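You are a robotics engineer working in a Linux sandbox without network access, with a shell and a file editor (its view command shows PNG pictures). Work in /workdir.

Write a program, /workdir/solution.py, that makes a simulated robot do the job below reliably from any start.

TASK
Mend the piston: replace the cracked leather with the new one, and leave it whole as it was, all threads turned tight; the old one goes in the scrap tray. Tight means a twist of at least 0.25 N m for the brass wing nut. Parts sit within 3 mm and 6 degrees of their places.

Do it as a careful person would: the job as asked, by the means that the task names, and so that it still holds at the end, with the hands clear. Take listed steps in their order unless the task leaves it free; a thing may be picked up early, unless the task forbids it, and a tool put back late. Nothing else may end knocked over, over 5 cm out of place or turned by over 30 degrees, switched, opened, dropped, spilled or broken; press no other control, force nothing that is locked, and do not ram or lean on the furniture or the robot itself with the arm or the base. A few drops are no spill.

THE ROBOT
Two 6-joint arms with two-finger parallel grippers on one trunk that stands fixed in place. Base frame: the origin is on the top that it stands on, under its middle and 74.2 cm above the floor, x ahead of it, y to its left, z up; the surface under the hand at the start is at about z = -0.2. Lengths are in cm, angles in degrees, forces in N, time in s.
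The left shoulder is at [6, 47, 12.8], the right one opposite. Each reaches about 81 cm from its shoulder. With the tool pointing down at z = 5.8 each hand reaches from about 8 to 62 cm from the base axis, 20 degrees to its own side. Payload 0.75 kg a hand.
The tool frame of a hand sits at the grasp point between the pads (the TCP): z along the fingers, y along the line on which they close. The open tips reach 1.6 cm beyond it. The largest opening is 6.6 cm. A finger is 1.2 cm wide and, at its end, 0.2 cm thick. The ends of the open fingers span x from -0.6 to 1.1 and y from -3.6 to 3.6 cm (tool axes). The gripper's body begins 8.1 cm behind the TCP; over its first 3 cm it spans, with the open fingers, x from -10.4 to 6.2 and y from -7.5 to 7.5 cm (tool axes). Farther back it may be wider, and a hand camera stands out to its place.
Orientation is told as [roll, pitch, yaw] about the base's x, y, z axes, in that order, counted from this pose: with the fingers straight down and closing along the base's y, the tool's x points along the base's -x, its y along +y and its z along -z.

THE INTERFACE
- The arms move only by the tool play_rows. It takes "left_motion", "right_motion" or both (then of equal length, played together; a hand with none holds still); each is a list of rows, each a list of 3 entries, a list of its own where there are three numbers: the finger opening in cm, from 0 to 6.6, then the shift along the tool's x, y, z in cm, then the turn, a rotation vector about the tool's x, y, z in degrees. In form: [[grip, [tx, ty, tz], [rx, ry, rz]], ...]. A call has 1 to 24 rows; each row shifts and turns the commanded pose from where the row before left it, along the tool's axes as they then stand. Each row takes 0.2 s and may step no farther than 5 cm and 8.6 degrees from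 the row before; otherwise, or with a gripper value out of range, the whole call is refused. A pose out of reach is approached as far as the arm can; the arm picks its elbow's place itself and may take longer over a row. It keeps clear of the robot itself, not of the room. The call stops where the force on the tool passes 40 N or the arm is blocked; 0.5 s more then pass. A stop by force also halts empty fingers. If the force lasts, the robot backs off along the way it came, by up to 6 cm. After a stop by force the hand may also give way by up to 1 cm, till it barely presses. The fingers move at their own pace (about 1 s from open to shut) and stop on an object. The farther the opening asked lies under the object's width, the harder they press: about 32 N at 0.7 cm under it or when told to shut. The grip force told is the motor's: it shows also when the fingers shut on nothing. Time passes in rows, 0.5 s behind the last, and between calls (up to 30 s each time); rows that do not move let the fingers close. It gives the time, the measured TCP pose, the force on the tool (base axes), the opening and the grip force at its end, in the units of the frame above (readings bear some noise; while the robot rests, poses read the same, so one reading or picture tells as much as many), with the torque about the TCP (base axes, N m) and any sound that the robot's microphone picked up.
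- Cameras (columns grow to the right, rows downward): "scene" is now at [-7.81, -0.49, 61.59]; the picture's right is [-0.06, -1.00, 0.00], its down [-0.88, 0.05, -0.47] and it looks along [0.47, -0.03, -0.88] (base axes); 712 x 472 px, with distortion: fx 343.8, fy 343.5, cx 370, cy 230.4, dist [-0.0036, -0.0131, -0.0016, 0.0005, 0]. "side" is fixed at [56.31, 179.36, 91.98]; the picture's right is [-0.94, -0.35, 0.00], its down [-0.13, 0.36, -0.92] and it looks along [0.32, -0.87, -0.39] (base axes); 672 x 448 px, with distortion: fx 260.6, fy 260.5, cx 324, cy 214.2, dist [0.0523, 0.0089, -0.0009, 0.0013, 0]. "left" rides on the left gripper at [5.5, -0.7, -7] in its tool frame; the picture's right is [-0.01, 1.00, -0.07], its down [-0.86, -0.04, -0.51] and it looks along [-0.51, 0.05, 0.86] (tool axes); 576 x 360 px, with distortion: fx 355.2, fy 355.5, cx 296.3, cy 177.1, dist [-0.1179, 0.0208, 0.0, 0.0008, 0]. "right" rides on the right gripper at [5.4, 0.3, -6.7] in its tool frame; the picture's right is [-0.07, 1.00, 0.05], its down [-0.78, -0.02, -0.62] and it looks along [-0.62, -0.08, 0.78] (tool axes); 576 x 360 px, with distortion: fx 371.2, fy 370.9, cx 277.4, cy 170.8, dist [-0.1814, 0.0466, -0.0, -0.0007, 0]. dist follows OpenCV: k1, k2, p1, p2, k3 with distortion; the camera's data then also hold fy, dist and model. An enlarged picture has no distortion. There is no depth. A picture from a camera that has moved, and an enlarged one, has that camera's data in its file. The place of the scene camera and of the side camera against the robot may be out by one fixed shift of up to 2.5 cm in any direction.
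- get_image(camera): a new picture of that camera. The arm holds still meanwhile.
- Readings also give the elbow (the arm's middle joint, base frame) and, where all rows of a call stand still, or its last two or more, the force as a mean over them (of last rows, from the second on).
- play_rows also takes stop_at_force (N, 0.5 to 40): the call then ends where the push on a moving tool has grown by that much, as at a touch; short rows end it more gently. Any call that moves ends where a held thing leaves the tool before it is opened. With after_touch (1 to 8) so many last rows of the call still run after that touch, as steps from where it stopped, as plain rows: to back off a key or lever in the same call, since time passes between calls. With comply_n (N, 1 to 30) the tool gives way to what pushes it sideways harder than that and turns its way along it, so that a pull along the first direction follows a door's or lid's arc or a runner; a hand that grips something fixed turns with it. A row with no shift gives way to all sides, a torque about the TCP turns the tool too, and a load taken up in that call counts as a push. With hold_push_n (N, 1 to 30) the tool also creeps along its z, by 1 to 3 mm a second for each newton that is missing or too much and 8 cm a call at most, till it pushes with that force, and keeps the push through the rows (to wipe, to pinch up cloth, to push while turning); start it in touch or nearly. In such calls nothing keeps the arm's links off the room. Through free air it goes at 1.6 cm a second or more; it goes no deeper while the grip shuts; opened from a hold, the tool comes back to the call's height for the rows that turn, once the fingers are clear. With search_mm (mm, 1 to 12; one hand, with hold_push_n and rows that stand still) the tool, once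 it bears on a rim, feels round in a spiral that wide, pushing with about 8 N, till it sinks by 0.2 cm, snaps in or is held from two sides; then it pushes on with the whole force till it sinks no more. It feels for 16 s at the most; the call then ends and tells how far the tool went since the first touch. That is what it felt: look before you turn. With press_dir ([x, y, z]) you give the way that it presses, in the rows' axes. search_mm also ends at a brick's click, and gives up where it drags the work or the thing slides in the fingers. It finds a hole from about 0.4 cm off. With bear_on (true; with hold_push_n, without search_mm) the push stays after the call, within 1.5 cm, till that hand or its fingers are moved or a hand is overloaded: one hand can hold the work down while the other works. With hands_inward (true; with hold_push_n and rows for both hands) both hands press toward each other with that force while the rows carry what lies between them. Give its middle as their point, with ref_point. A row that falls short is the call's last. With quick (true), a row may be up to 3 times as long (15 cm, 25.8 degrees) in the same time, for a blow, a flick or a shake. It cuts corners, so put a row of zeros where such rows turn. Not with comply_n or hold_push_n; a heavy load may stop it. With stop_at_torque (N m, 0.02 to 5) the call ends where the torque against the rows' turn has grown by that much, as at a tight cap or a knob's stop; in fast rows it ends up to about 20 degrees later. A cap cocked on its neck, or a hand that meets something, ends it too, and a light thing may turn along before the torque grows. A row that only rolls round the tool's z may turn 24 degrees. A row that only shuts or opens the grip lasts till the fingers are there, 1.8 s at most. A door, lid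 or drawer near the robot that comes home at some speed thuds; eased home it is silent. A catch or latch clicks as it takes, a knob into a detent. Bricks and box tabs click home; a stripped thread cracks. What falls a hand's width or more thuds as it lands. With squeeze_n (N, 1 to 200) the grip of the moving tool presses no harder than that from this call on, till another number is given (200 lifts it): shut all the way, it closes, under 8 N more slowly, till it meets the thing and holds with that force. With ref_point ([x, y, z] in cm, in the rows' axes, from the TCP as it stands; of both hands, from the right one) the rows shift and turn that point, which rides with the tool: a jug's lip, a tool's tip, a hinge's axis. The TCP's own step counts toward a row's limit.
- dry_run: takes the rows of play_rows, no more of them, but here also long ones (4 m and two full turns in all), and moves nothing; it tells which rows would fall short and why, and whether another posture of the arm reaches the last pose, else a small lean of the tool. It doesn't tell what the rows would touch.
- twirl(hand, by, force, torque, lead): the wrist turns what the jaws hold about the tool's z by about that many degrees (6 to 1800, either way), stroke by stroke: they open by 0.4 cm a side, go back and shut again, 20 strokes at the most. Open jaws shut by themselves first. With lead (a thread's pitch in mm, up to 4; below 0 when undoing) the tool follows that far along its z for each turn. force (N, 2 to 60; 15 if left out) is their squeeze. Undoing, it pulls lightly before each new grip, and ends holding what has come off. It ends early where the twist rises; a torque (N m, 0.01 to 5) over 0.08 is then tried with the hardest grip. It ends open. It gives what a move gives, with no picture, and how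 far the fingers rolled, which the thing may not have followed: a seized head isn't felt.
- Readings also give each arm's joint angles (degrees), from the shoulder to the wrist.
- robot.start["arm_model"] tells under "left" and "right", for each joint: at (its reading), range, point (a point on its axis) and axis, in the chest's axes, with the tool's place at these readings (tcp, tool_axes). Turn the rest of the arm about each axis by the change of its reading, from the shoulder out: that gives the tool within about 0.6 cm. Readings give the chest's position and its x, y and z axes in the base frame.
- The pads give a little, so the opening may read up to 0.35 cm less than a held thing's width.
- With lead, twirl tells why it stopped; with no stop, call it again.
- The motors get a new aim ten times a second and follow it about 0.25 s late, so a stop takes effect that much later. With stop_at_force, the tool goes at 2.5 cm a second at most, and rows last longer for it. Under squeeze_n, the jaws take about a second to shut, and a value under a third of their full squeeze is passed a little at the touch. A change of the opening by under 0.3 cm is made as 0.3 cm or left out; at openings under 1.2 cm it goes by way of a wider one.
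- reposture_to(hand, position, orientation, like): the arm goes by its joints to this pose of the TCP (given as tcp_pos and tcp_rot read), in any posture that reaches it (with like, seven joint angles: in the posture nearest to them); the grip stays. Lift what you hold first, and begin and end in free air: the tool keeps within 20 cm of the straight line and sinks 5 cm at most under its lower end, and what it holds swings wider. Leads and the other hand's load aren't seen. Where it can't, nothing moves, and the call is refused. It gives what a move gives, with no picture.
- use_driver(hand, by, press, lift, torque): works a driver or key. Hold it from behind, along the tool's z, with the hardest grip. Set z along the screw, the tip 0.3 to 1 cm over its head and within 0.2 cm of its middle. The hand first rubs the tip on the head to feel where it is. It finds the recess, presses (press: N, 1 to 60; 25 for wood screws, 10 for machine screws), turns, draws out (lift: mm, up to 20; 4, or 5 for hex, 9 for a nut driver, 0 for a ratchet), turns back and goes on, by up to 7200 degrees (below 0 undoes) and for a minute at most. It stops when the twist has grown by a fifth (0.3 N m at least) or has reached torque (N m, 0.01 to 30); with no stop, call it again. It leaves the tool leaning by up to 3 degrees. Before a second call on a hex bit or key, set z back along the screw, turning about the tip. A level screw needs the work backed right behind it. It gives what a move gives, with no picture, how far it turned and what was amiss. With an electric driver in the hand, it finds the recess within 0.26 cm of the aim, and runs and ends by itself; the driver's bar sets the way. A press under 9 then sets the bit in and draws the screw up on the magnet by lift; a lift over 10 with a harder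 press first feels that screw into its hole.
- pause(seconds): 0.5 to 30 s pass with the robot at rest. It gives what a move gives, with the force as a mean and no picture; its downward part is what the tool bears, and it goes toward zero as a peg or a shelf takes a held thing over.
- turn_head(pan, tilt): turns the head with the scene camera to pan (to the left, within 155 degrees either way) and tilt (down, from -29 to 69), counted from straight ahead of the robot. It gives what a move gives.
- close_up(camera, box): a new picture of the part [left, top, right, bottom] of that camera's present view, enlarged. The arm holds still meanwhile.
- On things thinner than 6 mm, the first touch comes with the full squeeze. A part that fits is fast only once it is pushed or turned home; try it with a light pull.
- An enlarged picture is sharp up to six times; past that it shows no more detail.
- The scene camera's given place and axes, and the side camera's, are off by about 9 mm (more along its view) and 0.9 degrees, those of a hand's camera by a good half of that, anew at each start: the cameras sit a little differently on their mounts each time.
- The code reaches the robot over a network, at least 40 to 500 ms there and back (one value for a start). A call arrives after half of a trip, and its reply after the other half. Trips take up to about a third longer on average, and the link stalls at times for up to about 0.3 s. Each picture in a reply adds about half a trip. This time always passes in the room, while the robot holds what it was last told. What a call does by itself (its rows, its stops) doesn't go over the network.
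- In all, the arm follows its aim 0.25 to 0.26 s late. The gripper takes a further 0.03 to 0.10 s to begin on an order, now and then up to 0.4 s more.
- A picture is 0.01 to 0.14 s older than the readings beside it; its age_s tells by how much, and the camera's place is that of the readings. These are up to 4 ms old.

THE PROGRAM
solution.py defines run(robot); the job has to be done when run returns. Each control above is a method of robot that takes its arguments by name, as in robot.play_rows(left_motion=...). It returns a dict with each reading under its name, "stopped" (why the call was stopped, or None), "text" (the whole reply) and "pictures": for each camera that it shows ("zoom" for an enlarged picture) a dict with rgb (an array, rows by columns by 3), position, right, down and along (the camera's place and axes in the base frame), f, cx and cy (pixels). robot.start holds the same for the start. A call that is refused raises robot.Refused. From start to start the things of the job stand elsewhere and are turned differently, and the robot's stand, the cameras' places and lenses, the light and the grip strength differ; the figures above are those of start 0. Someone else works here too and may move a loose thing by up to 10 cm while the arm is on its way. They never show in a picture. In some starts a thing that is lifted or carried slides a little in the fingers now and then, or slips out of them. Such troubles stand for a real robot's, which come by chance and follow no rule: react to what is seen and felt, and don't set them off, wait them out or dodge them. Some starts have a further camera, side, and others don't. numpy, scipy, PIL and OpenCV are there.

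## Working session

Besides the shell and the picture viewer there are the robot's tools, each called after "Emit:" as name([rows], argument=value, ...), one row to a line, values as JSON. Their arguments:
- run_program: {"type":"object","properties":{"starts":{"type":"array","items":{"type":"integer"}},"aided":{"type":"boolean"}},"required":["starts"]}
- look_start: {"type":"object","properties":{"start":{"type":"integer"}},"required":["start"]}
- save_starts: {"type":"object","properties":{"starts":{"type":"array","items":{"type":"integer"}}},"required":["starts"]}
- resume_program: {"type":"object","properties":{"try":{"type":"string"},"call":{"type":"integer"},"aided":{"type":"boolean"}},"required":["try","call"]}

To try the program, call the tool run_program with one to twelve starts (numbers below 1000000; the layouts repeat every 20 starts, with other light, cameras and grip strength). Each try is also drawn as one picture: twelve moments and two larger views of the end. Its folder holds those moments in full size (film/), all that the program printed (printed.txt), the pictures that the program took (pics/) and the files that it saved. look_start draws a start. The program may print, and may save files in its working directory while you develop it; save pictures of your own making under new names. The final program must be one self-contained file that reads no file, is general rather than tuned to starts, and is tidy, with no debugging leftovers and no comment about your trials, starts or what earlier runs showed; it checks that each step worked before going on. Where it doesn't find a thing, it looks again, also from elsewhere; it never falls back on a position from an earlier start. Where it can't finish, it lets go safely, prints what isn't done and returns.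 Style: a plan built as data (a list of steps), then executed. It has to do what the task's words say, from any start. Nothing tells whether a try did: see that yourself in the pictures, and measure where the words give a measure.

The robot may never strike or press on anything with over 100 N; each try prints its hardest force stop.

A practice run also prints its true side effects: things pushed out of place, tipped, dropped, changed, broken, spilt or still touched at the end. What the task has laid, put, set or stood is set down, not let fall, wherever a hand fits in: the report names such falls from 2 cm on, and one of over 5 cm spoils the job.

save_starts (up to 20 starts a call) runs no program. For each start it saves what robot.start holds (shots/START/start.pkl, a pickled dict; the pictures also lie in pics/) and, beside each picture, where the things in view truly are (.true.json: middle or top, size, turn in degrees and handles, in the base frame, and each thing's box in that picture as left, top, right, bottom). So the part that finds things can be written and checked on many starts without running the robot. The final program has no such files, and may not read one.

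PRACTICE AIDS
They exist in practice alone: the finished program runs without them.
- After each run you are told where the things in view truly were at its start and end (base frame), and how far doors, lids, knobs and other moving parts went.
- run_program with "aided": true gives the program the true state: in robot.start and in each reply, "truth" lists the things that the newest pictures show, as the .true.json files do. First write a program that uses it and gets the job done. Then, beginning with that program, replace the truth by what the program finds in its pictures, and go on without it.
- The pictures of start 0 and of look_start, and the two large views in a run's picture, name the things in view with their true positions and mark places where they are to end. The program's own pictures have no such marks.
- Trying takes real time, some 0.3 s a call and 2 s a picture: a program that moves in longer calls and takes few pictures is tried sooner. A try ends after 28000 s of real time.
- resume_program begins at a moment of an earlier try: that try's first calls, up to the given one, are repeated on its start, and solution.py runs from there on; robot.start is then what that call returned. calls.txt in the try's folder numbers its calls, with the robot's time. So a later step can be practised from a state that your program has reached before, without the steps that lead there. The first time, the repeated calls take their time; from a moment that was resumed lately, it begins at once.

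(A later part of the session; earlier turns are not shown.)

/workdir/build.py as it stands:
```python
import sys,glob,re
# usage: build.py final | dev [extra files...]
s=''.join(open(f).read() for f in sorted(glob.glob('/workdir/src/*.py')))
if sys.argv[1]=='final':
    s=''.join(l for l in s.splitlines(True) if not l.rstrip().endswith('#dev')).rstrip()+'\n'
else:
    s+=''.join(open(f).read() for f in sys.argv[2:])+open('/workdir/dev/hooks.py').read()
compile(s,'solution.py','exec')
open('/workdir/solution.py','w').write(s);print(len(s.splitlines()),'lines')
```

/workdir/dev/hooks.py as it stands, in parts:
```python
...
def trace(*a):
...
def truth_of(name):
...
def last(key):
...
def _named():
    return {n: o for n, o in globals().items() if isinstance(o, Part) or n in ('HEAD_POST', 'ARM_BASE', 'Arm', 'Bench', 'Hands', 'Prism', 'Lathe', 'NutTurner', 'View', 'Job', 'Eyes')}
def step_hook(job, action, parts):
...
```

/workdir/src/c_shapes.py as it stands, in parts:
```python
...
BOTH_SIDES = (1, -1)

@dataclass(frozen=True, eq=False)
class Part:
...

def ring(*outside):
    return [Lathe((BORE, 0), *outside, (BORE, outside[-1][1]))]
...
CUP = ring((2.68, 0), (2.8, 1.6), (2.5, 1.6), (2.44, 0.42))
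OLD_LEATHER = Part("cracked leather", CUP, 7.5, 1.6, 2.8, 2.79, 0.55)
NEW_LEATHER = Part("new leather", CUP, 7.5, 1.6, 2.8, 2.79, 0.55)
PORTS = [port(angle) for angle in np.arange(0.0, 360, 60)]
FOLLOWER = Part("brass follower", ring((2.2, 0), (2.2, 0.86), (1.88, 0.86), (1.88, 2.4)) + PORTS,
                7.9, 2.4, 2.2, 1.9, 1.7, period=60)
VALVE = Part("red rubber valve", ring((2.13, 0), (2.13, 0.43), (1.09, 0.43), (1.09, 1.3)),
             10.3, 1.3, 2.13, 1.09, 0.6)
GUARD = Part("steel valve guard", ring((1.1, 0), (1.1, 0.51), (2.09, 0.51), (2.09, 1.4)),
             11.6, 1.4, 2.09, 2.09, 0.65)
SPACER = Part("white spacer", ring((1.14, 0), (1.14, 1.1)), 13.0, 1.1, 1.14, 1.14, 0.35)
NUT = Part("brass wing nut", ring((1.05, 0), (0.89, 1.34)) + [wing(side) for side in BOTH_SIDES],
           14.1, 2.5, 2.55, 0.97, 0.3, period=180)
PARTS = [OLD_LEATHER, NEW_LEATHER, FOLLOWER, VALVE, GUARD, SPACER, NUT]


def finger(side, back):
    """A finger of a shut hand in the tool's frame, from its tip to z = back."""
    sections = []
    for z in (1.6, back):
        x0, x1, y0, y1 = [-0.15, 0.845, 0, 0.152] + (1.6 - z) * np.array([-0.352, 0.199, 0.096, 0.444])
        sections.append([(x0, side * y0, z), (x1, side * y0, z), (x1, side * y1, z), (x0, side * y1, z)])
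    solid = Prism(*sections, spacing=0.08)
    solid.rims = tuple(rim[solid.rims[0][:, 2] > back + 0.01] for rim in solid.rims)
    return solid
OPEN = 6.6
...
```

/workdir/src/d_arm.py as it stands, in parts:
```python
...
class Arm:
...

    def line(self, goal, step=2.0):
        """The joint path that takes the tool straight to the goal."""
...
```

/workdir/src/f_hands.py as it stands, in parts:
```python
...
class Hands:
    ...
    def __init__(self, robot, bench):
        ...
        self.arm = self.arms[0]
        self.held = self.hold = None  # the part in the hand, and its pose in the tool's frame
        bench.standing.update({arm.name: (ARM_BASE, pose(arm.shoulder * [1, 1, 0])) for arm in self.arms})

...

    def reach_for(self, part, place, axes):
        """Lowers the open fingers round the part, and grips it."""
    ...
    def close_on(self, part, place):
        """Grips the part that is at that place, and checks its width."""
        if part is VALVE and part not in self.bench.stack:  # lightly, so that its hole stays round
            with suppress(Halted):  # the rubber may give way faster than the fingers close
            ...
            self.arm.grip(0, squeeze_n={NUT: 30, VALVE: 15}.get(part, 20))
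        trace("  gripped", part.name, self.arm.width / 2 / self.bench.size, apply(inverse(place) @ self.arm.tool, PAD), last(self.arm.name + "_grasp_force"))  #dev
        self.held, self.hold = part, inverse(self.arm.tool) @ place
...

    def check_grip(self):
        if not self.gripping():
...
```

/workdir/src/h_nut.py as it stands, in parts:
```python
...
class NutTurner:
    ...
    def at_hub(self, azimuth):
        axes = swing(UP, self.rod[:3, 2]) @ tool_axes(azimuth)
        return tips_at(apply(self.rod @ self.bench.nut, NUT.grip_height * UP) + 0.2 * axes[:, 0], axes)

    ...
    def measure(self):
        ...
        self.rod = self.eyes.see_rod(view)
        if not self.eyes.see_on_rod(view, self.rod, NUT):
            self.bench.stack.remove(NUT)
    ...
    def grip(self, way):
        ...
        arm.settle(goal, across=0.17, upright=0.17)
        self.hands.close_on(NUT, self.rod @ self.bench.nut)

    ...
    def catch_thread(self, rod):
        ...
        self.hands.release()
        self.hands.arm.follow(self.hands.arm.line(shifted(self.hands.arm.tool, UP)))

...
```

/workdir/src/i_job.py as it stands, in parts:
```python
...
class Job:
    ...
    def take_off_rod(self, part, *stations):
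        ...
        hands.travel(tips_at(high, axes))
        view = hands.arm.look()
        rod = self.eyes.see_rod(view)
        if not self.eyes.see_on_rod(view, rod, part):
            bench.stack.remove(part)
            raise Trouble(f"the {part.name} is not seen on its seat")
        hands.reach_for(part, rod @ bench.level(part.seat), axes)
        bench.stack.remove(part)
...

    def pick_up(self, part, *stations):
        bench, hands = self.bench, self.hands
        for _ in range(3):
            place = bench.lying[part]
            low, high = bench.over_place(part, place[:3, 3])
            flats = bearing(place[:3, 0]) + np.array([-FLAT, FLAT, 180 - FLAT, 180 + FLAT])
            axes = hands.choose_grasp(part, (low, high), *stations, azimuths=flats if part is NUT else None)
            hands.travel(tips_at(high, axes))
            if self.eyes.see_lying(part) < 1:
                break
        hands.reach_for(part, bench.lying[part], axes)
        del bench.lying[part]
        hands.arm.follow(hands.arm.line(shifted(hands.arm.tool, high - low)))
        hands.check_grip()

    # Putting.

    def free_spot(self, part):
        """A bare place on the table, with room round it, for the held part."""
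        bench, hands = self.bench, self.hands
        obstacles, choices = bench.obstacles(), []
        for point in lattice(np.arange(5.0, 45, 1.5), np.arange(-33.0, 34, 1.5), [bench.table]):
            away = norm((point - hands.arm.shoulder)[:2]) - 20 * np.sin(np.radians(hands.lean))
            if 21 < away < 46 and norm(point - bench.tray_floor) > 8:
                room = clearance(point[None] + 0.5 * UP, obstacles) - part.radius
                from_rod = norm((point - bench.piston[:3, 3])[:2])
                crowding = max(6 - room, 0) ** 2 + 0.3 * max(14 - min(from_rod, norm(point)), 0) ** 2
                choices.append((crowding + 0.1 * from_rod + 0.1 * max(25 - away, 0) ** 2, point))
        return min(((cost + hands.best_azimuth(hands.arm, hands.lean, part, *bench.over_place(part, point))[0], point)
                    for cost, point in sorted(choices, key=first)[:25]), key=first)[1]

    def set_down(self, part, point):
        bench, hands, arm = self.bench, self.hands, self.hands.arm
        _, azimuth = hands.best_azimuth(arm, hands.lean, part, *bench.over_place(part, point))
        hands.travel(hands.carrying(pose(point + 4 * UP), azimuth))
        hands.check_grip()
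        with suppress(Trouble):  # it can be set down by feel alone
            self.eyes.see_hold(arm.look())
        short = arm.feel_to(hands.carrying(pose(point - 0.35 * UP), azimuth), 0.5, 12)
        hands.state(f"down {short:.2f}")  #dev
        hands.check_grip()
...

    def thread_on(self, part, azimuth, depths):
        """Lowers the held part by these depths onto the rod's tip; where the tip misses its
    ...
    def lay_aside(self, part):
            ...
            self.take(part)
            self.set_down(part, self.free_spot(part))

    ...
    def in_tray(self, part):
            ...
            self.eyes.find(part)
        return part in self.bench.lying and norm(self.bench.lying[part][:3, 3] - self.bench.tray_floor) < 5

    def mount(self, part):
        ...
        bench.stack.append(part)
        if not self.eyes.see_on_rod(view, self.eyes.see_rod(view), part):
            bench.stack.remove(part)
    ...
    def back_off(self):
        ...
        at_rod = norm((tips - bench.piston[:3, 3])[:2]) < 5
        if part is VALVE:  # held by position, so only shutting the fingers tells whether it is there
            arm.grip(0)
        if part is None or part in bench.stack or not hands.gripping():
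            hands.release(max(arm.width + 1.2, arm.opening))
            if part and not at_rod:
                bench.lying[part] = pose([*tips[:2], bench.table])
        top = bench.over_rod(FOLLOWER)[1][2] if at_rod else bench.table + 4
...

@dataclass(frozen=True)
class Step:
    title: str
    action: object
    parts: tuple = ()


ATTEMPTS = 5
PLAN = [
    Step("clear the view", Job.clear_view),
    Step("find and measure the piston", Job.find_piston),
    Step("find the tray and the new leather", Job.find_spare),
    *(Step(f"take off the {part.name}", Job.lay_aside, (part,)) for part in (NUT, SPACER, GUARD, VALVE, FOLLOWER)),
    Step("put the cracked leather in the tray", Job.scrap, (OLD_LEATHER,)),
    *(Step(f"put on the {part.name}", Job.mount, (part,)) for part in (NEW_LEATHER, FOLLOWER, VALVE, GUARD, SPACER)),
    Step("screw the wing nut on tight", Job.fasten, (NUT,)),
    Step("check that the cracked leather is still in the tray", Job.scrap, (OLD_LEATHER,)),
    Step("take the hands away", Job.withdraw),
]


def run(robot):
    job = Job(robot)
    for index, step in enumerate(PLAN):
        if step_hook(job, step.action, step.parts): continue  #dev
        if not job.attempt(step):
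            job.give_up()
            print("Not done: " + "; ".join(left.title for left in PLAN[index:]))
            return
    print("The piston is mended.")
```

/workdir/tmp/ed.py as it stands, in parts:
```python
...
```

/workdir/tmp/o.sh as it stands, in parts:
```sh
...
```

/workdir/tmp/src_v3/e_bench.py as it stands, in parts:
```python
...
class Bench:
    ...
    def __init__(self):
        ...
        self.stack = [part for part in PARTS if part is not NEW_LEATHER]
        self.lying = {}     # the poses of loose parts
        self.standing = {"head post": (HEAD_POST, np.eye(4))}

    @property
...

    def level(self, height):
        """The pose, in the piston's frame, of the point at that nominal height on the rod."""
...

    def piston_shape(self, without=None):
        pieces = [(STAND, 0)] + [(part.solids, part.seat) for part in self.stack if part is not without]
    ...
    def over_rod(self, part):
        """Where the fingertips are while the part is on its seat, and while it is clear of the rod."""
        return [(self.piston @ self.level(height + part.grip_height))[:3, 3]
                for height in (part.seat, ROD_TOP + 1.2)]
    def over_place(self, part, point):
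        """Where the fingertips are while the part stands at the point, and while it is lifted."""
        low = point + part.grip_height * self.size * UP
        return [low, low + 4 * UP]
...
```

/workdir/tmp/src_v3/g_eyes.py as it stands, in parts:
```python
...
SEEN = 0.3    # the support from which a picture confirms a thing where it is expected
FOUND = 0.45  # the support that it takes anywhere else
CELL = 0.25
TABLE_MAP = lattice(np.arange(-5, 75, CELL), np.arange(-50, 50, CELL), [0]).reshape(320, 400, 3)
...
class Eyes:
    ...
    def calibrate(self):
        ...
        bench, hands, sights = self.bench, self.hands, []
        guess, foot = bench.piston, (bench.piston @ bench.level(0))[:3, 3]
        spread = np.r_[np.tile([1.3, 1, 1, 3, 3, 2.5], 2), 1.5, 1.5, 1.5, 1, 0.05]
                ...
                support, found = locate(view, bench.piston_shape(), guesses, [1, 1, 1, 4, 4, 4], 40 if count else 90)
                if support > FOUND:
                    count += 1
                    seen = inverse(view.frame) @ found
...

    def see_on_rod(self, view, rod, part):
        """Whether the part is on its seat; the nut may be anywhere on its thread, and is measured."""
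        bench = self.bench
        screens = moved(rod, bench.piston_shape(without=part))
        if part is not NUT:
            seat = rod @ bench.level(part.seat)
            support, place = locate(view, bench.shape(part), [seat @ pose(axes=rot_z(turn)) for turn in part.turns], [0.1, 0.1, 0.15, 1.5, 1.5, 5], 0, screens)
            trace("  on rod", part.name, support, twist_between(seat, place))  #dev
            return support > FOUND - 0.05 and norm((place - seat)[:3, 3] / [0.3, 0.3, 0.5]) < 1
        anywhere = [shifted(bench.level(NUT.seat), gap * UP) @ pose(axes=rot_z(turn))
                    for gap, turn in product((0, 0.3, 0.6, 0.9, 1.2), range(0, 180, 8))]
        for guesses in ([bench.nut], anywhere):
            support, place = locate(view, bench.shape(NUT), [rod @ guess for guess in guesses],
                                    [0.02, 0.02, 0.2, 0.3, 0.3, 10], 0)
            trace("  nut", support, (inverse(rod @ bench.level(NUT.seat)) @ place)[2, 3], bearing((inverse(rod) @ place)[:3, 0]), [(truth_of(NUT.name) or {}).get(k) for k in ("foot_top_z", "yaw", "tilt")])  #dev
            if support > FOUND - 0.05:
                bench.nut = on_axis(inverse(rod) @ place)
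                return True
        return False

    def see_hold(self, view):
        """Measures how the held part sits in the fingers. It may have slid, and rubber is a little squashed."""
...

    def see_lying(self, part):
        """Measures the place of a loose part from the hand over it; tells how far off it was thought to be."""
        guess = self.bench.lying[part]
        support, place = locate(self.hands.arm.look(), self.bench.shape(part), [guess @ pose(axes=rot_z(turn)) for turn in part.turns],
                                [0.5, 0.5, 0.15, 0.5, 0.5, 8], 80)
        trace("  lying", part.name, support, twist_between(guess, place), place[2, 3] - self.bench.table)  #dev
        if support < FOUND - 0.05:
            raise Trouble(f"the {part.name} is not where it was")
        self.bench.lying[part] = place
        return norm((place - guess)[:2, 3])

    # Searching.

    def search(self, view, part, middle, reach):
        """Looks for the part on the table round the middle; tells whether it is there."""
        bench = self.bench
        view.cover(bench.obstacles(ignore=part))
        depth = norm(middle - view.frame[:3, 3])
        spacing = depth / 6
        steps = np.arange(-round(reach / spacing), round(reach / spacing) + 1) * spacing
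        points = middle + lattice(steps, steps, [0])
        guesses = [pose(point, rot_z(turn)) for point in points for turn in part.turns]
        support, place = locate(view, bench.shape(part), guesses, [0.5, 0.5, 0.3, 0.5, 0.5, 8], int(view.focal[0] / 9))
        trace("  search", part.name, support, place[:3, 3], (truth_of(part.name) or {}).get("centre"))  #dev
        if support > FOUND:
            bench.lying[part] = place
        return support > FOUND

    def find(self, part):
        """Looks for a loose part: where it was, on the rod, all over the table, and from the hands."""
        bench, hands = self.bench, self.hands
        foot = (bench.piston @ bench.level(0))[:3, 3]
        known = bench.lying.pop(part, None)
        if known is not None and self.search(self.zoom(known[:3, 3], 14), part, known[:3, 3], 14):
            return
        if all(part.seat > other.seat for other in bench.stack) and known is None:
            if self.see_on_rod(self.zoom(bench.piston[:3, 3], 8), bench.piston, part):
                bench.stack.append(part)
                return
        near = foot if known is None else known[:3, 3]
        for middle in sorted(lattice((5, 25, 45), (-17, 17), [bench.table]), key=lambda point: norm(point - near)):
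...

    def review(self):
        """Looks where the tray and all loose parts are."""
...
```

```bash
cd /workdir && cat > tmp/tips.py <<'E'
import sys,glob,re,collections,numpy as np
D=collections.defaultdict(list)
for pre in sys.argv[1:]:
  for d in sorted(glob.glob(f'/workdir/runs/{pre}*')):
    step=None;fresh=False
    for l in open(d+'/out.txt'):
        m=re.search(r'STEP (\d+) (\D*)',l)
        if m: step=(int(m[1]),m[2])
        if 'gripped' in l: fresh=True
        m=re.search(r'tips in part \[([^]]*)\]',l)
        if m and fresh: D[step].append([float(x) for x in m[1].split()]);fresh=False
for k in sorted(D):
    a=np.array(D[k]);print(k,len(a),'z mean %.2f min %.2f max %.2f'%(a[:,2].mean(),a[:,2].min(),a[:,2].max()),'xy max %.2f'%np.hypot(a[:,0],a[:,1]).max())
E
python tmp/tips.py 016 019 021
```

```text
(4, 'lay_aside brass wing nut ') 30 z mean 0.32 min -0.07 max 0.55 xy max 0.35
(5, 'lay_aside white spacer ') 30 z mean 0.44 min 0.26 max 0.72 xy max 0.17
(6, 'lay_aside steel valve guard ') 30 z mean 0.80 min 0.63 max 0.95 xy max 0.23
(7, 'lay_aside red rubber valve ') 29 z mean 0.73 min 0.53 max 1.01 xy max 0.14
(8, 'lay_aside brass follower ') 29 z mean 1.86 min 1.61 max 2.11 xy max 0.28
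(9, 'scrap cracked leather ') 30 z mean 0.63 min 0.09 max 0.91 xy max 0.16
(10, 'mount new leather ') 30 z mean 0.63 min 0.45 max 0.78 xy max 0.22
(11, 'mount brass follower ') 30 z mean 1.80 min 1.54 max 2.13 xy max 0.17
(12, 'mount red rubber valve ') 31 z mean 0.73 min 0.57 max 0.92 xy max 0.15
(13, 'mount steel valve guard ') 30 z mean 0.73 min 0.59 max 1.01 xy max 0.29
(14, 'mount white spacer ') 30 z mean 0.48 min 0.37 max 0.71 xy max 0.11
(15, 'fasten brass wing nut ') 30 z mean 0.42 min 0.22 max 0.68 xy max 0.17
```

```bash
cd /workdir/tmp && python - <<'E'
from ed import *
sub('c_',("7.9, 2.4, 2.2, 1.9, 1.7, period=60","7.9, 2.4, 2.2, 1.9, 1.58, period=60"),("10.3, 1.3, 2.13, 1.09, 0.6)","10.3, 1.3, 2.13, 1.09, 0.55)"),
("11.6, 1.4, 2.09, 2.09, 0.65)","11.6, 1.4, 2.09, 2.09, 0.55)"),("13.0, 1.1, 1.14, 1.14, 0.35)","13.0, 1.1, 1.14, 1.14, 0.28)"))
between('f_','        if part is VALVE and part not in self.bench.stack:','        trace("  gripped"','''        loose_rubber = part is VALVE and part not in self.bench.stack  # a firm grip would close its hole
        self.arm.grip(0, squeeze_n=1.3 if loose_rubber else {NUT: 30, VALVE: 15}.get(part, 20))
''')
sub('i_',('''        if part is VALVE:  # held by position, so only shutting the fingers tells whether it is there
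            arm.grip(0)
''',''),
('''        view = hands.arm.look()
        rod = self.eyes.see_rod(view)
        if not self.eyes.see_on_rod(view, rod, part):
            bench.stack.remove(part)
            raise Trouble(f"the {part.name} is not seen on its seat")
        hands.reach_for''','''        rod = self.eyes.see_rod(hands.arm.look())
        hands.reach_for'''))
E
cd .. && python tmp/resume.py 021_start23 9 && cat > dev/x_drop.py <<'E'

def _x(self, part):
    bench,hands=self.bench,self.hands
    rng=np.random.default_rng(int(last('clock')))
    alive=[NUT,SPACER,GUARD,VALVE,FOLLOWER,NEW_LEATHER]
    for rep in range(7):
        for part in list(alive):
            try:
                self.pick_up(part)
                arm=hands.arm
                spot=self.free_spot(part)
                az=bearing(spot-arm.shoulder); d=heading(rng.uniform(0,360)); h=rng.uniform(12,18)
                a=hands.carrying(pose(spot+h*UP-8*d),az); b=shifted(a,4*d); c=shifted(a,12*d)
                hands.travel(a)
                rows=[r for j in arm.line(c,2.5) for r in arm.rows_to(arm.command(j,np.zeros(6)))]
                for r in rows[2:]: r[0]=min(arm.width+1.0,6.6)
                arm.opening=rows[-1][0]; hands.held=None
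                with suppress(Halted): arm.play(rows)
                hands.park(); self.eyes.overview()
                o=truth_of(part.name)
                trace("DROP",part.name,h,o['tilt'],np.array(o['centre'])-spot)
                bench.lying[part]=pose([*o['centre'][:2],bench.table],rot_z(o['yaw']))
                if o['tilt']>8 and not (part is SPACER and o['tilt']>172): alive.remove(part)
            except Trouble as t:
                trace("TROUBLE",part.name,t)
                with suppress(Trouble):
                    self.back_off()
                    if hands.held: self.lay_aside(hands.held)
    raise SystemExit
PLAN[8]=Step("x",_x,(VALVE,))
E
python build.py dev dev/resume.py dev/x_drop.py
```

```text
['[143] STEP 9 scrap cracked leather 293.9\n']
1787 lines
```

Emit:
resume_program(try="021_start23", call=143, aided=true)

```text
start 23: the program ran to its end; ended at 600 s after 184 calls; force stops 0; side effects: pp follower was dropped, not set down; pp guard was dropped, not set down; pp leather was dropped, not set down; picture: runs/022_start23/film.png
truly, at the start (base frame, cm): new leather middle [9.0, -9.3, 0.7], turned -129.0 degrees; brass follower middle [20.5, 0.6, 8.8], turned -92.0 degrees; red rubber valve middle [20.5, 0.6, 10.6], turned -92.0 degrees; steel valve guard middle [20.5, 0.6, 11.9], turned -92.0 degrees; white spacer middle [20.5, 0.6, 13.1], turned -92.0 degrees; brass wing nut middle [20.5, 0.6, 14.9], turned -92.0 degrees; cracked leather middle [20.5, 0.6, 8.0], turned -92.0 degrees; scrap tray top [20.8, -19.2, 0.3], turned -91.0 degrees; scrap tray middle [20.8, -19.2, 1.4], turned -91.0 degrees; piston leaflet middle [46.2, -0.8, 12.3], turned -110.0 degrees
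truly, at the end (base frame, cm):
```

```bash
cd /workdir && grep -E 'DROP|TROUBLE|Error' runs/022*/out.txt | sed 's/  */ /g' | cut -c1-100
```

```text
[9] DROP brass wing nut 17.058 0 [ 1.1 -2.7 1.14]
[18] DROP white spacer 13.417 0 [ 1.8 -5.4 0.54]
[27] DROP steel valve guard 17.459 0 [-4.3 2. 0.64]
[36] DROP red rubber valve 14.38 0 [-1.2 -3.8 0.54]
[45] DROP brass follower 15.177 0 [2.6 3.7 1.14]
[62] DROP new leather 15.656 0 [-3.2 1.1 0.74]
[71] DROP brass wing nut 14.672 83 [-6.7 -5.6 1.04]
[80] DROP white spacer 14.731 0 [2.6 4.5 0.54]
[89] DROP steel valve guard 13.152 180 [0.4 4.4 0.64]
[99] DROP red rubber valve 16.058 176 [13.1 -5. 0.64]
[105] TROUBLE brass follower stopped in row 6 (left hand): the held thing left the tool; the command
[119] DROP new leather 13.722 0 [-31.7 -3.4 0.74]
[128] DROP white spacer 13.346 0 [11.6 7.5 0.54]
[130] TROUBLE brass follower the brass follower is not where it was
[134] TROUBLE new leather the new leather is not where it was
[138] TROUBLE white spacer the white spacer is not where it was
[142] TROUBLE brass follower the brass follower is not where it was
[146] TROUBLE new leather the new leather is not where it was
[150] TROUBLE white spacer the white spacer is not where it was
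[154] TROUBLE brass follower the brass follower is not where it was
[158] TROUBLE new leather the new leather is not where it was
[162] TROUBLE white spacer the white spacer is not where it was
[166] TROUBLE brass follower the brass follower is not where it was
[170] TROUBLE new leather the new leather is not where it was
[174] TROUBLE white spacer the white spacer is not where it was
[178] TROUBLE brass follower the brass follower is not where it was
[182] TROUBLE new leather the new leather is not where it was
```

```bash
cd /workdir && tmp/o.sh 022_start23 45 130 -E 'STOP|NOTE|grasp|off path' | sed 's/; the comm.*//' | cut -c1-150 | head -40; ls runs/022_start23/pics | tail -3
```

```text
[45] grasp left 0 0.0 0.0
[60] NOTE play_rows {'heard': 'thud'}
[62] grasp left 0 -3.966 0.932
[69] NOTE play_rows {'heard': 'thud'}
[71] grasp left 0 0.0 0.0
[78] NOTE play_rows {'heard': 'thud'}
[80] grasp left 0 -15.0 1.875
[87] NOTE play_rows {'heard': 'thud'}
[89] grasp left 0 0.0 0.0
[97] NOTE play_rows {'heard': 'thud'}
[99] grasp left 0 0.0 0.0
[105] STOPPED play_rows stopped in row 6 (left hand): the held thing left the tool
[107] grasp left 0 30.0 3.75
[117] NOTE play_rows {'heard': 'thud'}
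[119] grasp left 0 30.0 4.662
[126] NOTE play_rows {'heard': 'thud'}
[128] grasp left 0 15.0 1.875
361_left.png
366_left.json
366_left.png
```

View /workdir/runs/022_start23/film.png

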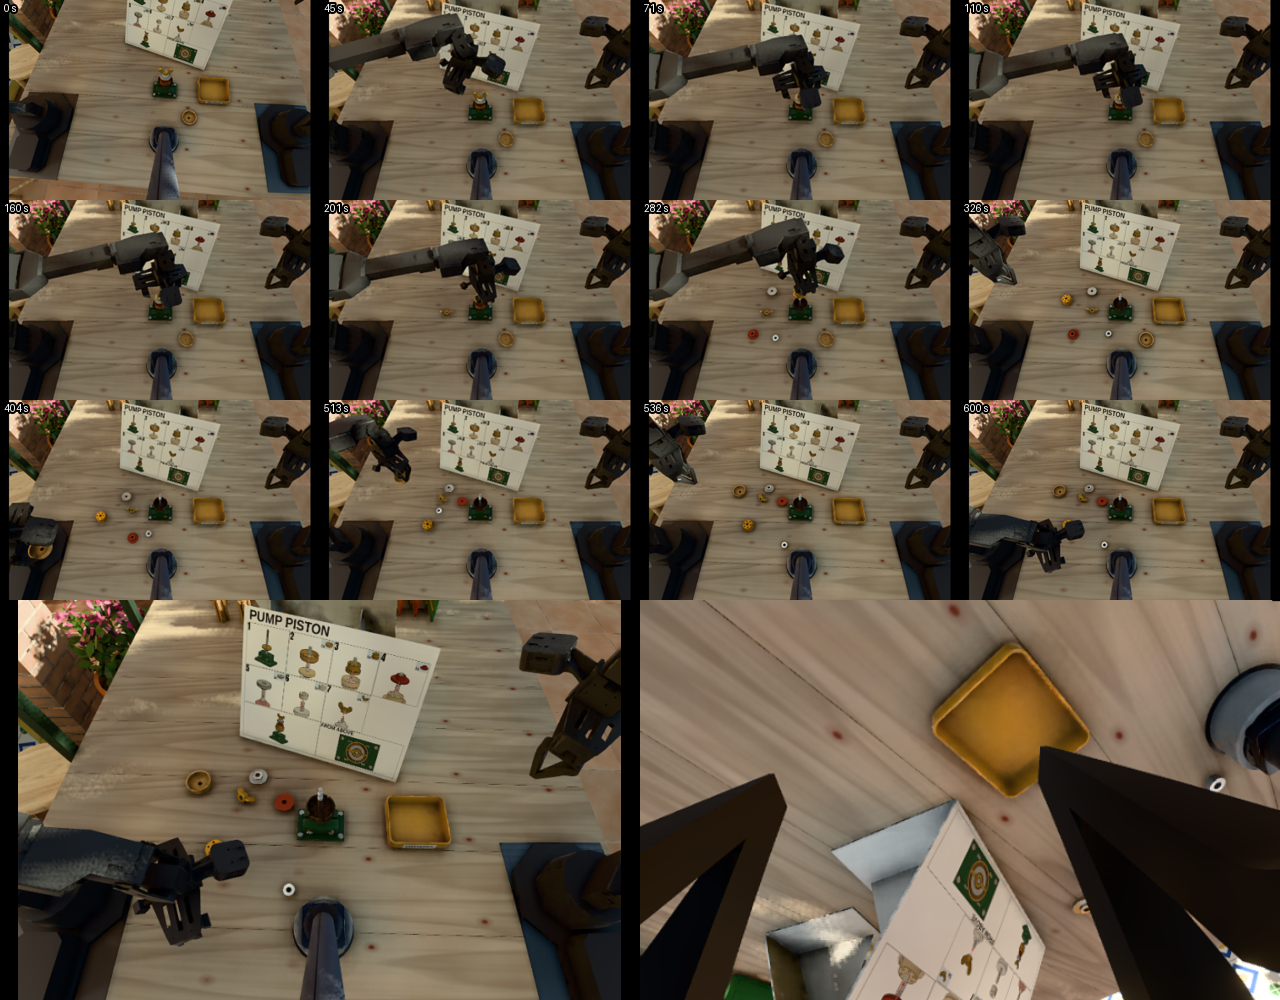

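```bash
cd /workdir/tmp && rm -rf src_v4 && cp -r ../src src_v4 && python - <<'E'
from ed import *
between('c_','@dataclass(frozen=True, eq=False)','def ring(','''@dataclass(frozen=True)
class Section:
    """A place at which a part can be gripped."""
    radius: float
    height: float  # of the fingertips over the part's underside


@dataclass(frozen=True, eq=False)
class Part:
    """A part of the piston. Its frame sits in the middle of its underside, z up."""
    name: str
    solids: list
    seat: float        # height of its underside on the piston
    height: float
    widest: Section
    grip: Section
    other_faces: list  # (tilt, spin) with which it can lie, other than upright
    period: int = 0    # the turn after which it looks the same; 0 if it is plain round

    @property
    def radius(self):
        return self.widest.radius

    @property
    def turns(self):
        """The turns about z that are worth trying in a search."""
        return range(0, self.period or 1, 12)


''')
between('c_','OLD_LEATHER = Part(','PARTS = [','''PORTS = [port(angle) for angle in np.arange(0.0, 360, 60)]
OLD_LEATHER, NEW_LEATHER = (
    Part(name, CUP, seat=7.5, height=1.6, widest=Section(2.8, 0.9), grip=Section(2.79, 0.55),
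         other_faces=[(180, 0), (86, 0)])
    for name in ("cracked leather", "new leather"))
FOLLOWER = Part("brass follower", ring((2.2, 0), (2.2, 0.86), (1.88, 0.86), (1.88, 2.4)) + PORTS,
                seat=7.9, height=2.4, widest=Section(2.2, 0.6), grip=Section(1.9, 1.58),
                other_faces=[(180, 0), (102, 0)], period=60)
VALVE = Part("red rubber valve", ring((2.13, 0), (2.13, 0.43), (1.09, 0.43), (1.09, 1.3)),
             seat=10.3, height=1.3, widest=Section(2.13, 0.5), grip=Section(1.09, 0.55),
             other_faces=[(180, 0), (90, 0)])
GUARD = Part("steel valve guard", ring((1.1, 0), (1.1, 0.51), (2.09, 0.51), (2.09, 1.4)),
             seat=11.6, height=1.4, widest=Section(2.09, 0.9), grip=Section(2.09, 0.55),
             other_faces=[(180, 0), (90, 0)])
SPACER = Part("white spacer", ring((1.14, 0), (1.14, 1.1)),
              seat=13.0, height=1.1, widest=Section(1.14, 0.4), grip=Section(1.14, 0.28),
              other_faces=[(90, 0)])
NUT = Part("brass wing nut", ring((1.05, 0), (0.89, 1.34)) + [wing(side) for side in BOTH_SIDES],
           seat=14.1, height=2.5, widest=Section(2.55, 1.9), grip=Section(0.97, 0.3),
           other_faces=[(83, 20), (83, -20)], period=180)
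''')
sub('e_',('''        self.lying = {}     # the poses of loose parts
''','''        self.lying = {}     # the poses of loose parts
        self.any_face = {NEW_LEATHER}  # the parts that may not lie upright
'''),
('''    def piston_shape(''','''    def resting(self, part, tilt, spin):
        """The pose in which the part lies on that face, over the origin."""
        axes = rot([tilt, 0, 0]) @ rot_z(spin)
        points = self.size * np.vstack([solid.rims[0] for solid in part.solids]) @ axes.T
        return pose(-np.r_[points[:, :2].mean(0), points[:, 2].min()], axes)

    def piston_shape('''),
("self.level(height + part.grip_height)","self.level(height + part.grip.height)"),
("point + part.grip_height *","point + part.grip.height *"))
sub('h_',("NUT.grip_height","NUT.grip.height"),("self.hands.close_on(NUT, self.rod @ self.bench.nut)","self.hands.close_on(NUT, NUT.grip, self.rod @ self.bench.nut)"))
between('f_','    def reach_for(','    def check_grip(','''    def reach_for(self, part, section, place, axes):
        """Lowers the open fingers round that section of the part, and grips it."""
        arm, size = self.arm, self.bench.size
        goal = tips_at(apply(place, section.height * size * UP), axes)
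        if arm.width / 2 - section.radius * size < 0.8:
            above = shifted(goal, (part.height - section.height + 0.5) * size * UP)
            arm.follow(arm.line(above))
            arm.settle(above, upright=0.3)
        arm.follow(arm.line(goal, 1.2))
        if (arm.tool - goal)[2, 3] > 0.7:
            raise Trouble(f"something keeps the fingers off the {part.name}")
        arm.settle(goal, across=0.12)
        self.close_on(part, section, place)

    def close_on(self, part, section, place):
        """Grips the part that is at that place, and checks its width."""
        loose_rubber = part is VALVE and part not in self.bench.stack  # a firm grip would close its hole
        self.arm.grip(0, squeeze_n=1.2 * section.radius if loose_rubber else {NUT: 30, VALVE: 15}.get(part, 20))
        trace("  gripped", part.name, self.arm.width / 2 / self.bench.size, apply(inverse(place) @ self.arm.tool, PAD), last(self.arm.name + "_grasp_force"))  #dev
        self.held, self.section, self.hold = part, section, inverse(self.arm.tool) @ place
        self.hold[1, 3] = 0
        if not part.period:
            self.hold = self.hold @ pose(axes=rot_z(bearing(self.hold[1]) - 90))
        self.check_grip()

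    def gripping(self, tolerance=0.45):
        excess = self.arm.width - 1.93 * self.section.radius * self.bench.size
        return -tolerance - 0.4 * self.section.radius * (self.held is VALVE) < excess < tolerance

''')
sub('f_',('''        self.held = self.hold = None  # the part in the hand, and its pose in the tool's frame
''','''        self.held = self.section = None  # the part in the hand, and where it is gripped
        self.hold = None                 # its pose in the tool's frame
'''))
E
grep -n "grip_" ../src/*.py; sed -n 1,8p ../runs/022_start23/calls.txt | cut -c1-150; grep -n "get_image" ../runs/022_start23/calls.txt | grep scene | cut -c1-100 | tail -8
```

```text
1 0.1 s get_image
2 1.4 s reposture_to
3 4.6 s play_rows
4 4.6 s get_image
5 5.8 s reposture_to
6 8.4 s play_rows
7 9.6 s turn_head
8 9.7 s get_image
```

```bash
cd /workdir/tmp && python - <<'E'
from ed import *
sub('e_',('''    def level(self, height):''','''    def ground(self, point):
        """The point under this one on the table, or on the tray's floor."""
        return np.r_[point[:2], self.table + TRAY_FLOOR * self.in_tray(point)]

    def in_tray(self, point):
        return abs(apply(inverse(self.standing["tray"][1]), point)[:2]).max() < 4

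    def level(self, height):'''))
sub('f_',('''    def reach_for(self, part, section, place, axes):''','''    def reach_for(self, part, section, place, axes, deeper=0.0):'''),
("apply(place, section.height * size * UP), axes)","apply(place, section.height * size * UP) - deeper * UP, axes)"))
sub('g_',('''FOUND = 0.45  # the support that it takes anywhere else
''','''FOUND = 0.42  # the support that it takes anywhere else
SURE = 0.6    # the support at which a search ends at once
'''))
between('g_','    def see_on_rod(','    def see_hold(','''    def see_on_rod(self, view, rod, part):
        """The support for the part being on its seat; the nut may be anywhere on its thread, and is measured."""
        bench = self.bench
        if part is not NUT:
            seat, screens = rod @ bench.level(part.seat), moved(rod, bench.piston_shape(without=part))
            guesses = [seat @ pose(axes=rot_z(turn)) for turn in part.turns]
            support, place = locate(view, bench.shape(part), guesses, [0.1, 0.1, 0.15, 1.5, 1.5, 5], 0, screens)
            trace("  on rod", part.name, support, twist_between(seat, place))  #dev
            return support * (norm((place - seat)[:3, 3] / [0.3, 0.3, 0.5]) < 1)
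        anywhere = [shifted(bench.level(NUT.seat), gap * UP) @ pose(axes=rot_z(turn))
                    for gap, turn in product((0, 0.3, 0.6, 0.9, 1.2), range(0, 180, 8))]
        for guesses in ([bench.nut], anywhere):
            support, place = locate(view, bench.shape(NUT), [rod @ guess for guess in guesses],
                                    [0.02, 0.02, 0.2, 0.3, 0.3, 10], 0)
            trace("  nut", support, (inverse(rod @ bench.level(NUT.seat)) @ place)[2, 3], bearing((inverse(rod) @ place)[:3, 0]), [(truth_of(NUT.name) or {}).get(k) for k in ("foot_top_z", "yaw", "tilt")])  #dev
            if support > FOUND:
                bench.nut = on_axis(inverse(rod) @ place)
                return support
        return 0.0

''')
between('g_','    def see_lying(','    def review(','''    def see_lying(self, part):
        """Measures the place of a loose part from the hand over it; tells whether it lies as was thought."""
        thought = self.bench.lying[part]
        support, place = self.match(self.hands.arm.look(), part, [thought[:3, 3]], 80)
        trace("  lying", part.name, support, (place - thought)[:3, 3], place[2, 3] - self.bench.table, "tilt", angle_between(place[:3, 2], UP), (truth_of(part.name) or {}).get("tilt"))  #dev
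        if support < FOUND:
            raise Trouble(f"the {part.name} is not where it was")
        self.bench.lying[part] = place
        return norm((place - thought)[:2, 3]) < 1 and angle_between(place[:3, 2], thought[:3, 2]) < 8

    # Searching.

    def match(self, view, part, points, reach):
        """How the part lies within reach pixels of one of the points: (support, pose)."""
        bench, fits = self.bench, []
        for tilt, spin in [(0, 0)] + (part.other_faces if part in bench.any_face else []):
            resting = bench.resting(part, tilt, spin)
            shape, turns = moved(resting, bench.shape(part)), range(0, 360, 15) if tilt % 180 else part.turns
            guesses = [pose(bench.ground(point), rot_z(turn)) for point, turn in product(points, turns)]
            support, place = locate(view, shape, guesses, [0.5, 0.5, 0.15, 0.5, 0.5, 8], reach)
            _, counts = view.support(moved(inverse(view.frame) @ place, shape))
            fits.append(((support - SEEN) * counts.sum(), support, place @ resting))
        if len(fits) > 1: trace("    faces", part.name, [(round(a), round(float(b), 2)) for a, b, c in fits], (truth_of(part.name) or {}).get("tilt"))  #dev
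        return max(fits, key=first)[1:]

    def search(self, view, part, middle, reach):
        """The best match for the part on the table round the middle: (support, pose)."""
        view.cover(self.bench.obstacles(ignore=part))
        spacing = norm(middle - view.frame[:3, 3]) / 6
        steps = np.arange(-round(reach / spacing), round(reach / spacing) + 1) * spacing
        found = self.match(view, part, middle + lattice(steps, steps, [0]), int(view.focal[0] / 9))  #dev
        trace("  search", part.name, found[0], found[1][:3, 3], (truth_of(part.name) or {}).get("centre"), "tilt", angle_between(found[1][:3, 2], UP)); return found  #dev
        return self.match(view, part, middle + lattice(steps, steps, [0]), int(view.focal[0] / 9))

    def search_by_head(self, part, near):
        yield self.search(self.zoom(near, 14), part, near, 14)
        for middle in sorted(lattice((0, 22, 44), (-20, 20), [self.bench.table]), key=lambda point: norm(point - near)):
            yield self.search(self.zoom(middle, 15), part, middle, 22)

    def search_by_hand(self, part, near):
        bench, hands = self.bench, self.hands
        for middle in (near, bench.foot + [9, 0, 0], bench.tray_floor, bench.table * UP):
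            for arm in hands.nearest_first(middle):
                hands.use(arm)
                view = hands.look_at(middle, 13, 20)
                if view is not None:
                    yield self.search(view, part, middle, 18)

    def find(self, part):
        """Looks for a loose part: on the rod, where it was, all over the table, and from the hands."""
        bench, hands = self.bench, self.hands
        known = bench.lying.pop(part, None)
        near, on_rod, best = bench.foot if known is None else known[:3, 3], 0.0, (0.0, None)
        if known is None and all(part.seat > other.seat for other in bench.stack):
            on_rod = self.see_on_rod(self.zoom(bench.piston[:3, 3], 8), bench.piston, part)
        for searches in [self.search_by_head] + [self.search_by_hand] * (hands.held is None):
            if max(on_rod, best[0]) < FOUND:
                for found in searches(part, bench.ground(near)):
                    best = max(best, found, key=first)
                    if best[0] > SURE:
                        break
                hands.park()
        if best[0] > FOUND:
            bench.lying[part] = best[1]
        elif on_rod > SEEN:
            bench.stack.append(part)

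''')
sub('g_',("guess, foot = bench.piston, (bench.piston @ bench.level(0))[:3, 3]","guess, foot = bench.piston, bench.foot"),
("                if support > FOUND:\n                    count += 1","                if support > 0.45:\n                    count += 1"))
sub('e_',('''    @property
    def nut_gap(self):''','''    @property
    def foot(self):
        return (self.piston @ self.level(0))[:3, 3]

    @property
    def nut_gap(self):'''))
sub('h_',("if not self.eyes.see_on_rod(view, self.rod, NUT):","if self.eyes.see_on_rod(view, self.rod, NUT) < FOUND:"))
sub('i_',("hands.reach_for(part, rod @ bench.level(part.seat), axes)","hands.reach_for(part, part.grip, rod @ bench.level(part.seat), axes)"),
("if not self.eyes.see_on_rod(view, self.eyes.see_rod(view), part):","if self.eyes.see_on_rod(view, self.eyes.see_rod(view), part) < SEEN:"),
("norm(self.bench.lying[part][:3, 3] - self.bench.tray_floor) < 5","self.bench.in_tray(self.bench.lying[part][:3, 3])"),
('''            if part and not at_rod:
''','''            bench.any_face.add(part)
            if part and not at_rod:
'''),
("self.set_down(part, self.free_spot(part))","self.set_down(part, self.free_spot(part, self.hands.lean))"))
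between('i_','    def pick_up(','    def thread_on(','''    def pick_up(self, part, *stations):
        bench, hands = self.bench, self.hands
        for _ in range(8):
            place = bench.lying[part]
            if place[2, 2] < 0.8:
                self.tip_over(part)
                continue
            low, high = bench.over_place(part, place[:3, 3])
            flats = bearing(place[:3, 0]) + np.array([-FLAT, FLAT, 180 - FLAT, 180 + FLAT])
            axes = hands.choose_grasp(part, (low, high), *stations, azimuths=flats if part is NUT else None)
            hands.travel(tips_at(high, axes))
            if self.eyes.see_lying(part):
                self.lift(part, part.grip, axes)
                return bench.any_face.discard(part)
        raise Trouble(f"the {part.name} does not come to lie upright")

    def lift(self, part, section, axes, deeper=0.0):
        hands = self.hands
        hands.reach_for(part, section, self.bench.lying[part], axes, deeper)
        del self.bench.lying[part]
        hands.arm.rise(4)
        hands.check_grip()

    def tip_over(self, part):
        """Tips a part that lies on another face toward upright, and lets it settle on a free spot."""
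        bench, hands = self.bench, self.hands
        place = bench.lying[part]
        middle, facing = apply(place, part.widest.height * bench.size * UP), np.array([bearing(place[:3, 2])])
        upside_down = place[2, 2] < -0.8
        # The hand's lean before and after, and its azimuths; without room to lean, it only shifts the part.
        ways = [(-42, 64, None), (0, 0, None)] if upside_down else [(0, 60, facing), (0, -50, facing + 180)]
        for (before, after, azimuths), arm in product(ways, hands.nearest_first(middle)):
            cost, azimuth = hands.best_azimuth(arm, before, part, middle, middle + 4 * UP, azimuths)
            if cost < 50:
                break
        else:
            raise Trouble(f"no hand can get at the {part.name}")
        trace("  tip", arm.name, before, after, azimuth - bearing(middle - arm.shoulder), cost)  #dev
        hands.use(arm)
        arm.opening, axes = OPEN, tool_axes(azimuth, before)
        hands.travel(tips_at(middle - 4.5 * axes[:, 2], axes))
        if self.eyes.see_lying(part):
            self.lift(part, part.widest, axes, 0 if upside_down else 1.05 * bench.size)
            spot = self.free_spot(part, after)
            _, azimuth = hands.best_azimuth(arm, after, part, *bench.over_place(part, spot))
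            goal = tips_at(spot, tool_axes(azimuth, after))
            goal = shifted(goal, (bench.table - apply(goal, hands.outside())[:, 2].min()) * UP)
            hands.travel(shifted(goal, 3 * UP))
            self.lower(part, goal)
            hands.park()
            self.eyes.find(part)

    # Putting.

    def free_spot(self, part, lean):
        """A bare place on the table, with room round it, for the held part."""
        bench, hands = self.bench, self.hands
        obstacles, choices = bench.obstacles(), []
        for point in lattice(np.arange(5.0, 45, 1.5), np.arange(-33.0, 34, 1.5), [bench.table]):
            away = norm((point - hands.arm.shoulder)[:2]) - 20 * np.sin(np.radians(lean))
            if 21 < away < 46 and norm(point - bench.tray_floor) > 8:
                room = clearance(point[None] + 0.5 * UP, obstacles) - part.radius
                from_rod = norm(point - bench.foot)
                crowding = max(6 - room, 0) ** 2 + 0.3 * max(14 - min(from_rod, norm(point)), 0) ** 2
                choices.append((crowding + 0.1 * from_rod + 0.1 * max(25 - away, 0) ** 2, point))
        best = (np.inf, None)
        for cost, point in sorted(choices, key=first):
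            if cost + 2 < best[0]:
                cost += hands.best_azimuth(hands.arm, lean, part, *bench.over_place(part, point))[0]
                best = min(best, (cost, point), key=first)
        if best[1] is None:
            raise Trouble(f"there is no free spot for the {part.name}")
        return best[1]

    def set_down(self, part, point):
        bench, hands, arm = self.bench, self.hands, self.hands.arm
        _, azimuth = hands.best_azimuth(arm, hands.lean, part, *bench.over_place(part, point))
        hands.travel(hands.carrying(pose(point + 4 * UP), azimuth))
        hands.check_grip()
        with suppress(Trouble):  # it can be set down by feel alone
            self.eyes.see_hold(arm.look())
        self.lower(part, hands.carrying(pose(point - 0.35 * UP), azimuth))
        self.eyes.see_lying(part)

    def lower(self, part, goal):
        """Lowers the tool to the goal, at which the part stands, and leaves the part there."""
        hands, arm = self.hands, self.hands.arm
        short = arm.feel_to(goal, 0.5, 12)
        hands.state(f"down {short:.2f}")  #dev
        hands.check_grip()
        if short > 1.0:
            raise Trouble(f"something is in the way of the {part.name}")
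        place = arm.tool @ hands.hold
        self.bench.lying[part] = pose(place[:3, 3], rot_z(bearing(place[:3, 0])))
        hands.release(arm.width + 1.2)
        arm.rise(4)
        arm.opening = OPEN

''')
sub('d_',('''    def line(self, goal''','''    def rise(self, height):
        self.follow(self.line(shifted(self.tool, height * UP)))

    def line(self, goal'''))
sub('h_',("self.hands.arm.follow(self.hands.arm.line(shifted(self.hands.arm.tool, UP)))","self.hands.arm.rise(1)"))
E
cd .. && cat > dev/x_flip.py <<'E'

def _x(self, part):
    bench,hands=self.bench,self.hands
    for a in hands.arms: a.note(self.robot.pause(seconds=0.5)); a.reset_aim()
    bench.any_face|=set(PARTS)
    for p,xy in _WHERE.items():
        bench.lying[[q for q in PARTS if q.name==p][0]]=pose([xy[0]+2,xy[1]-2,bench.table])
    self.eyes.review()
    self.scrap(OLD_LEATHER)
PLAN[8]=Step("x",_x,(VALVE,))
E
python - <<'E'
import pickle
L=pickle.load(open('/workdir/runs/022_start23/log.pkl','rb'))
W={o['name']:o['centre'][:2] for o in L[99][2]['truth'] if o['name'] in ('brass wing nut','new leather','brass follower','red rubber valve','steel valve guard','white spacer')}
print(L[99][0],W); open('/workdir/dev/x_flip.py','a').write(f'_WHERE={W}\n')
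E
sed -n 240,243p runs/022_start23/calls.txt; sed -i 's/^    bench.any_face|=set(PARTS)/    bench.any_face=set(PARTS)-{OLD_LEATHER}/' dev/x_flip.py; sed -i "s/isinstance(o, Part) or n in ('HEAD_POST',/isinstance(o, Part) or n in ('Section', 'HEAD_POST',/" dev/hooks.py; python build.py dev dev/resume.py dev/x_flip.py
```

```text
get_image {}
240 481.5 s play_rows
241 484.3 s play_rows
242 484.3 s get_image
243 487.6 s play_rows
1874 lines
```

```bash
cd /workdir && python - <<'E'
import pickle
L=pickle.load(open('/workdir/runs/022_start23/log.pkl','rb'))
W={o['name']:o['centre'][:2] for l in L[:100] for o in l[2].get('truth') or [] if o['name'] in ('brass wing nut','new leather','brass follower','red rubber valve','steel valve guard','white spacer')}
print(W); open('/workdir/dev/x_flip.py','a').write(f'_WHERE={W}\n')
E
python build.py dev dev/resume.py dev/x_flip.py
```

```text
{'new leather': [3.3, 22.1], 'brass follower': [18.1, 24.7], 'red rubber valve': [25.6, 8.5], 'steel valve guard': [32.4, 14.9], 'white spacer': [21.1, 18.0], 'brass wing nut': [27.3, 17.2]}
1875 lines
```

Emit:
resume_program(try="022_start23", call=241, aided=true)

```text
start 23: the program ran to its end; ended at 1500 s after 300 calls; force stops 0; side effects: pp follower was dropped, not set down; pp guard was dropped, not set down; pp sleeve was dropped, not set down; picture: runs/023_start23/film.png
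truly, at the start (base frame, cm): new leather middle [9.0, -9.3, 0.7], turned -129.0 degrees; brass follower middle [20.5, 0.6, 8.8], turned -92.0 degrees; red rubber valve middle [20.5, 0.6, 10.6], turned -92.0 degrees; steel valve guard middle [20.5, 0.6, 11.9], turned -92.0 degrees; white spacer middle [20.5, 0.6, 13.1], turned -92.0 degrees; brass wing nut middle [20.5, 0.6, 14.9], turned -92.0 degrees; cracked leather middle [20.5, 0.6, 8.0], turned -92.0 degrees; scrap tray top [20.8, -19.2, 0.3], turned -91.0 degrees; scrap tray middle [20.8, -19.2, 1.4], turned -91.0 degrees; piston leaflet middle [46.2, -0.8, 12.3], turned -110.0 degrees
truly, at the end (base frame, cm): new leather middle [20.5, 0.5, 8.0], turned -117.0 degrees; brass follower middle [20.5, 0.5, 8.8], turned -157.0 degrees; red rubber valve middle [22.0, 6.3, 1.2], turned 167.0 degrees; steel valve guard middle [32.7, 14.7, 0.6], turned 169.0 degrees; white spacer middle [21.0, 17.9, 0.5], turned -93.0 degrees; brass wing nut middle [27.3, 17.2, 0.8], turned -129.0 degrees; cracked leather middle [20.5, -18.6, 1.1], turned -102.0 degrees; scrap tray top [20.8, -19.2, 0.3], turned -91.0 degrees; scrap tray middle [20.8, -19.2, 1.4], turned -91.0 degrees; piston leaflet middle [46.2, -0.8, 12.3], turned -110.0 degrees
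put on the red rubber valve: the red rubber valve is not where it was
put on the red rubber valve: no hand can get at the red rubber valve
put on the red rubber valve: the red rubber valve is not where it was
put on the red rubber valve: the red rubber valve is not where it was
put on the red rubber valve: the red rubber valve is not where it was
Not done: put on the red rubber valve; put on the steel valve guard; put on the white spacer; screw the wing nut on tight; check that the cracked leather is still in the tray; take the hands away
```

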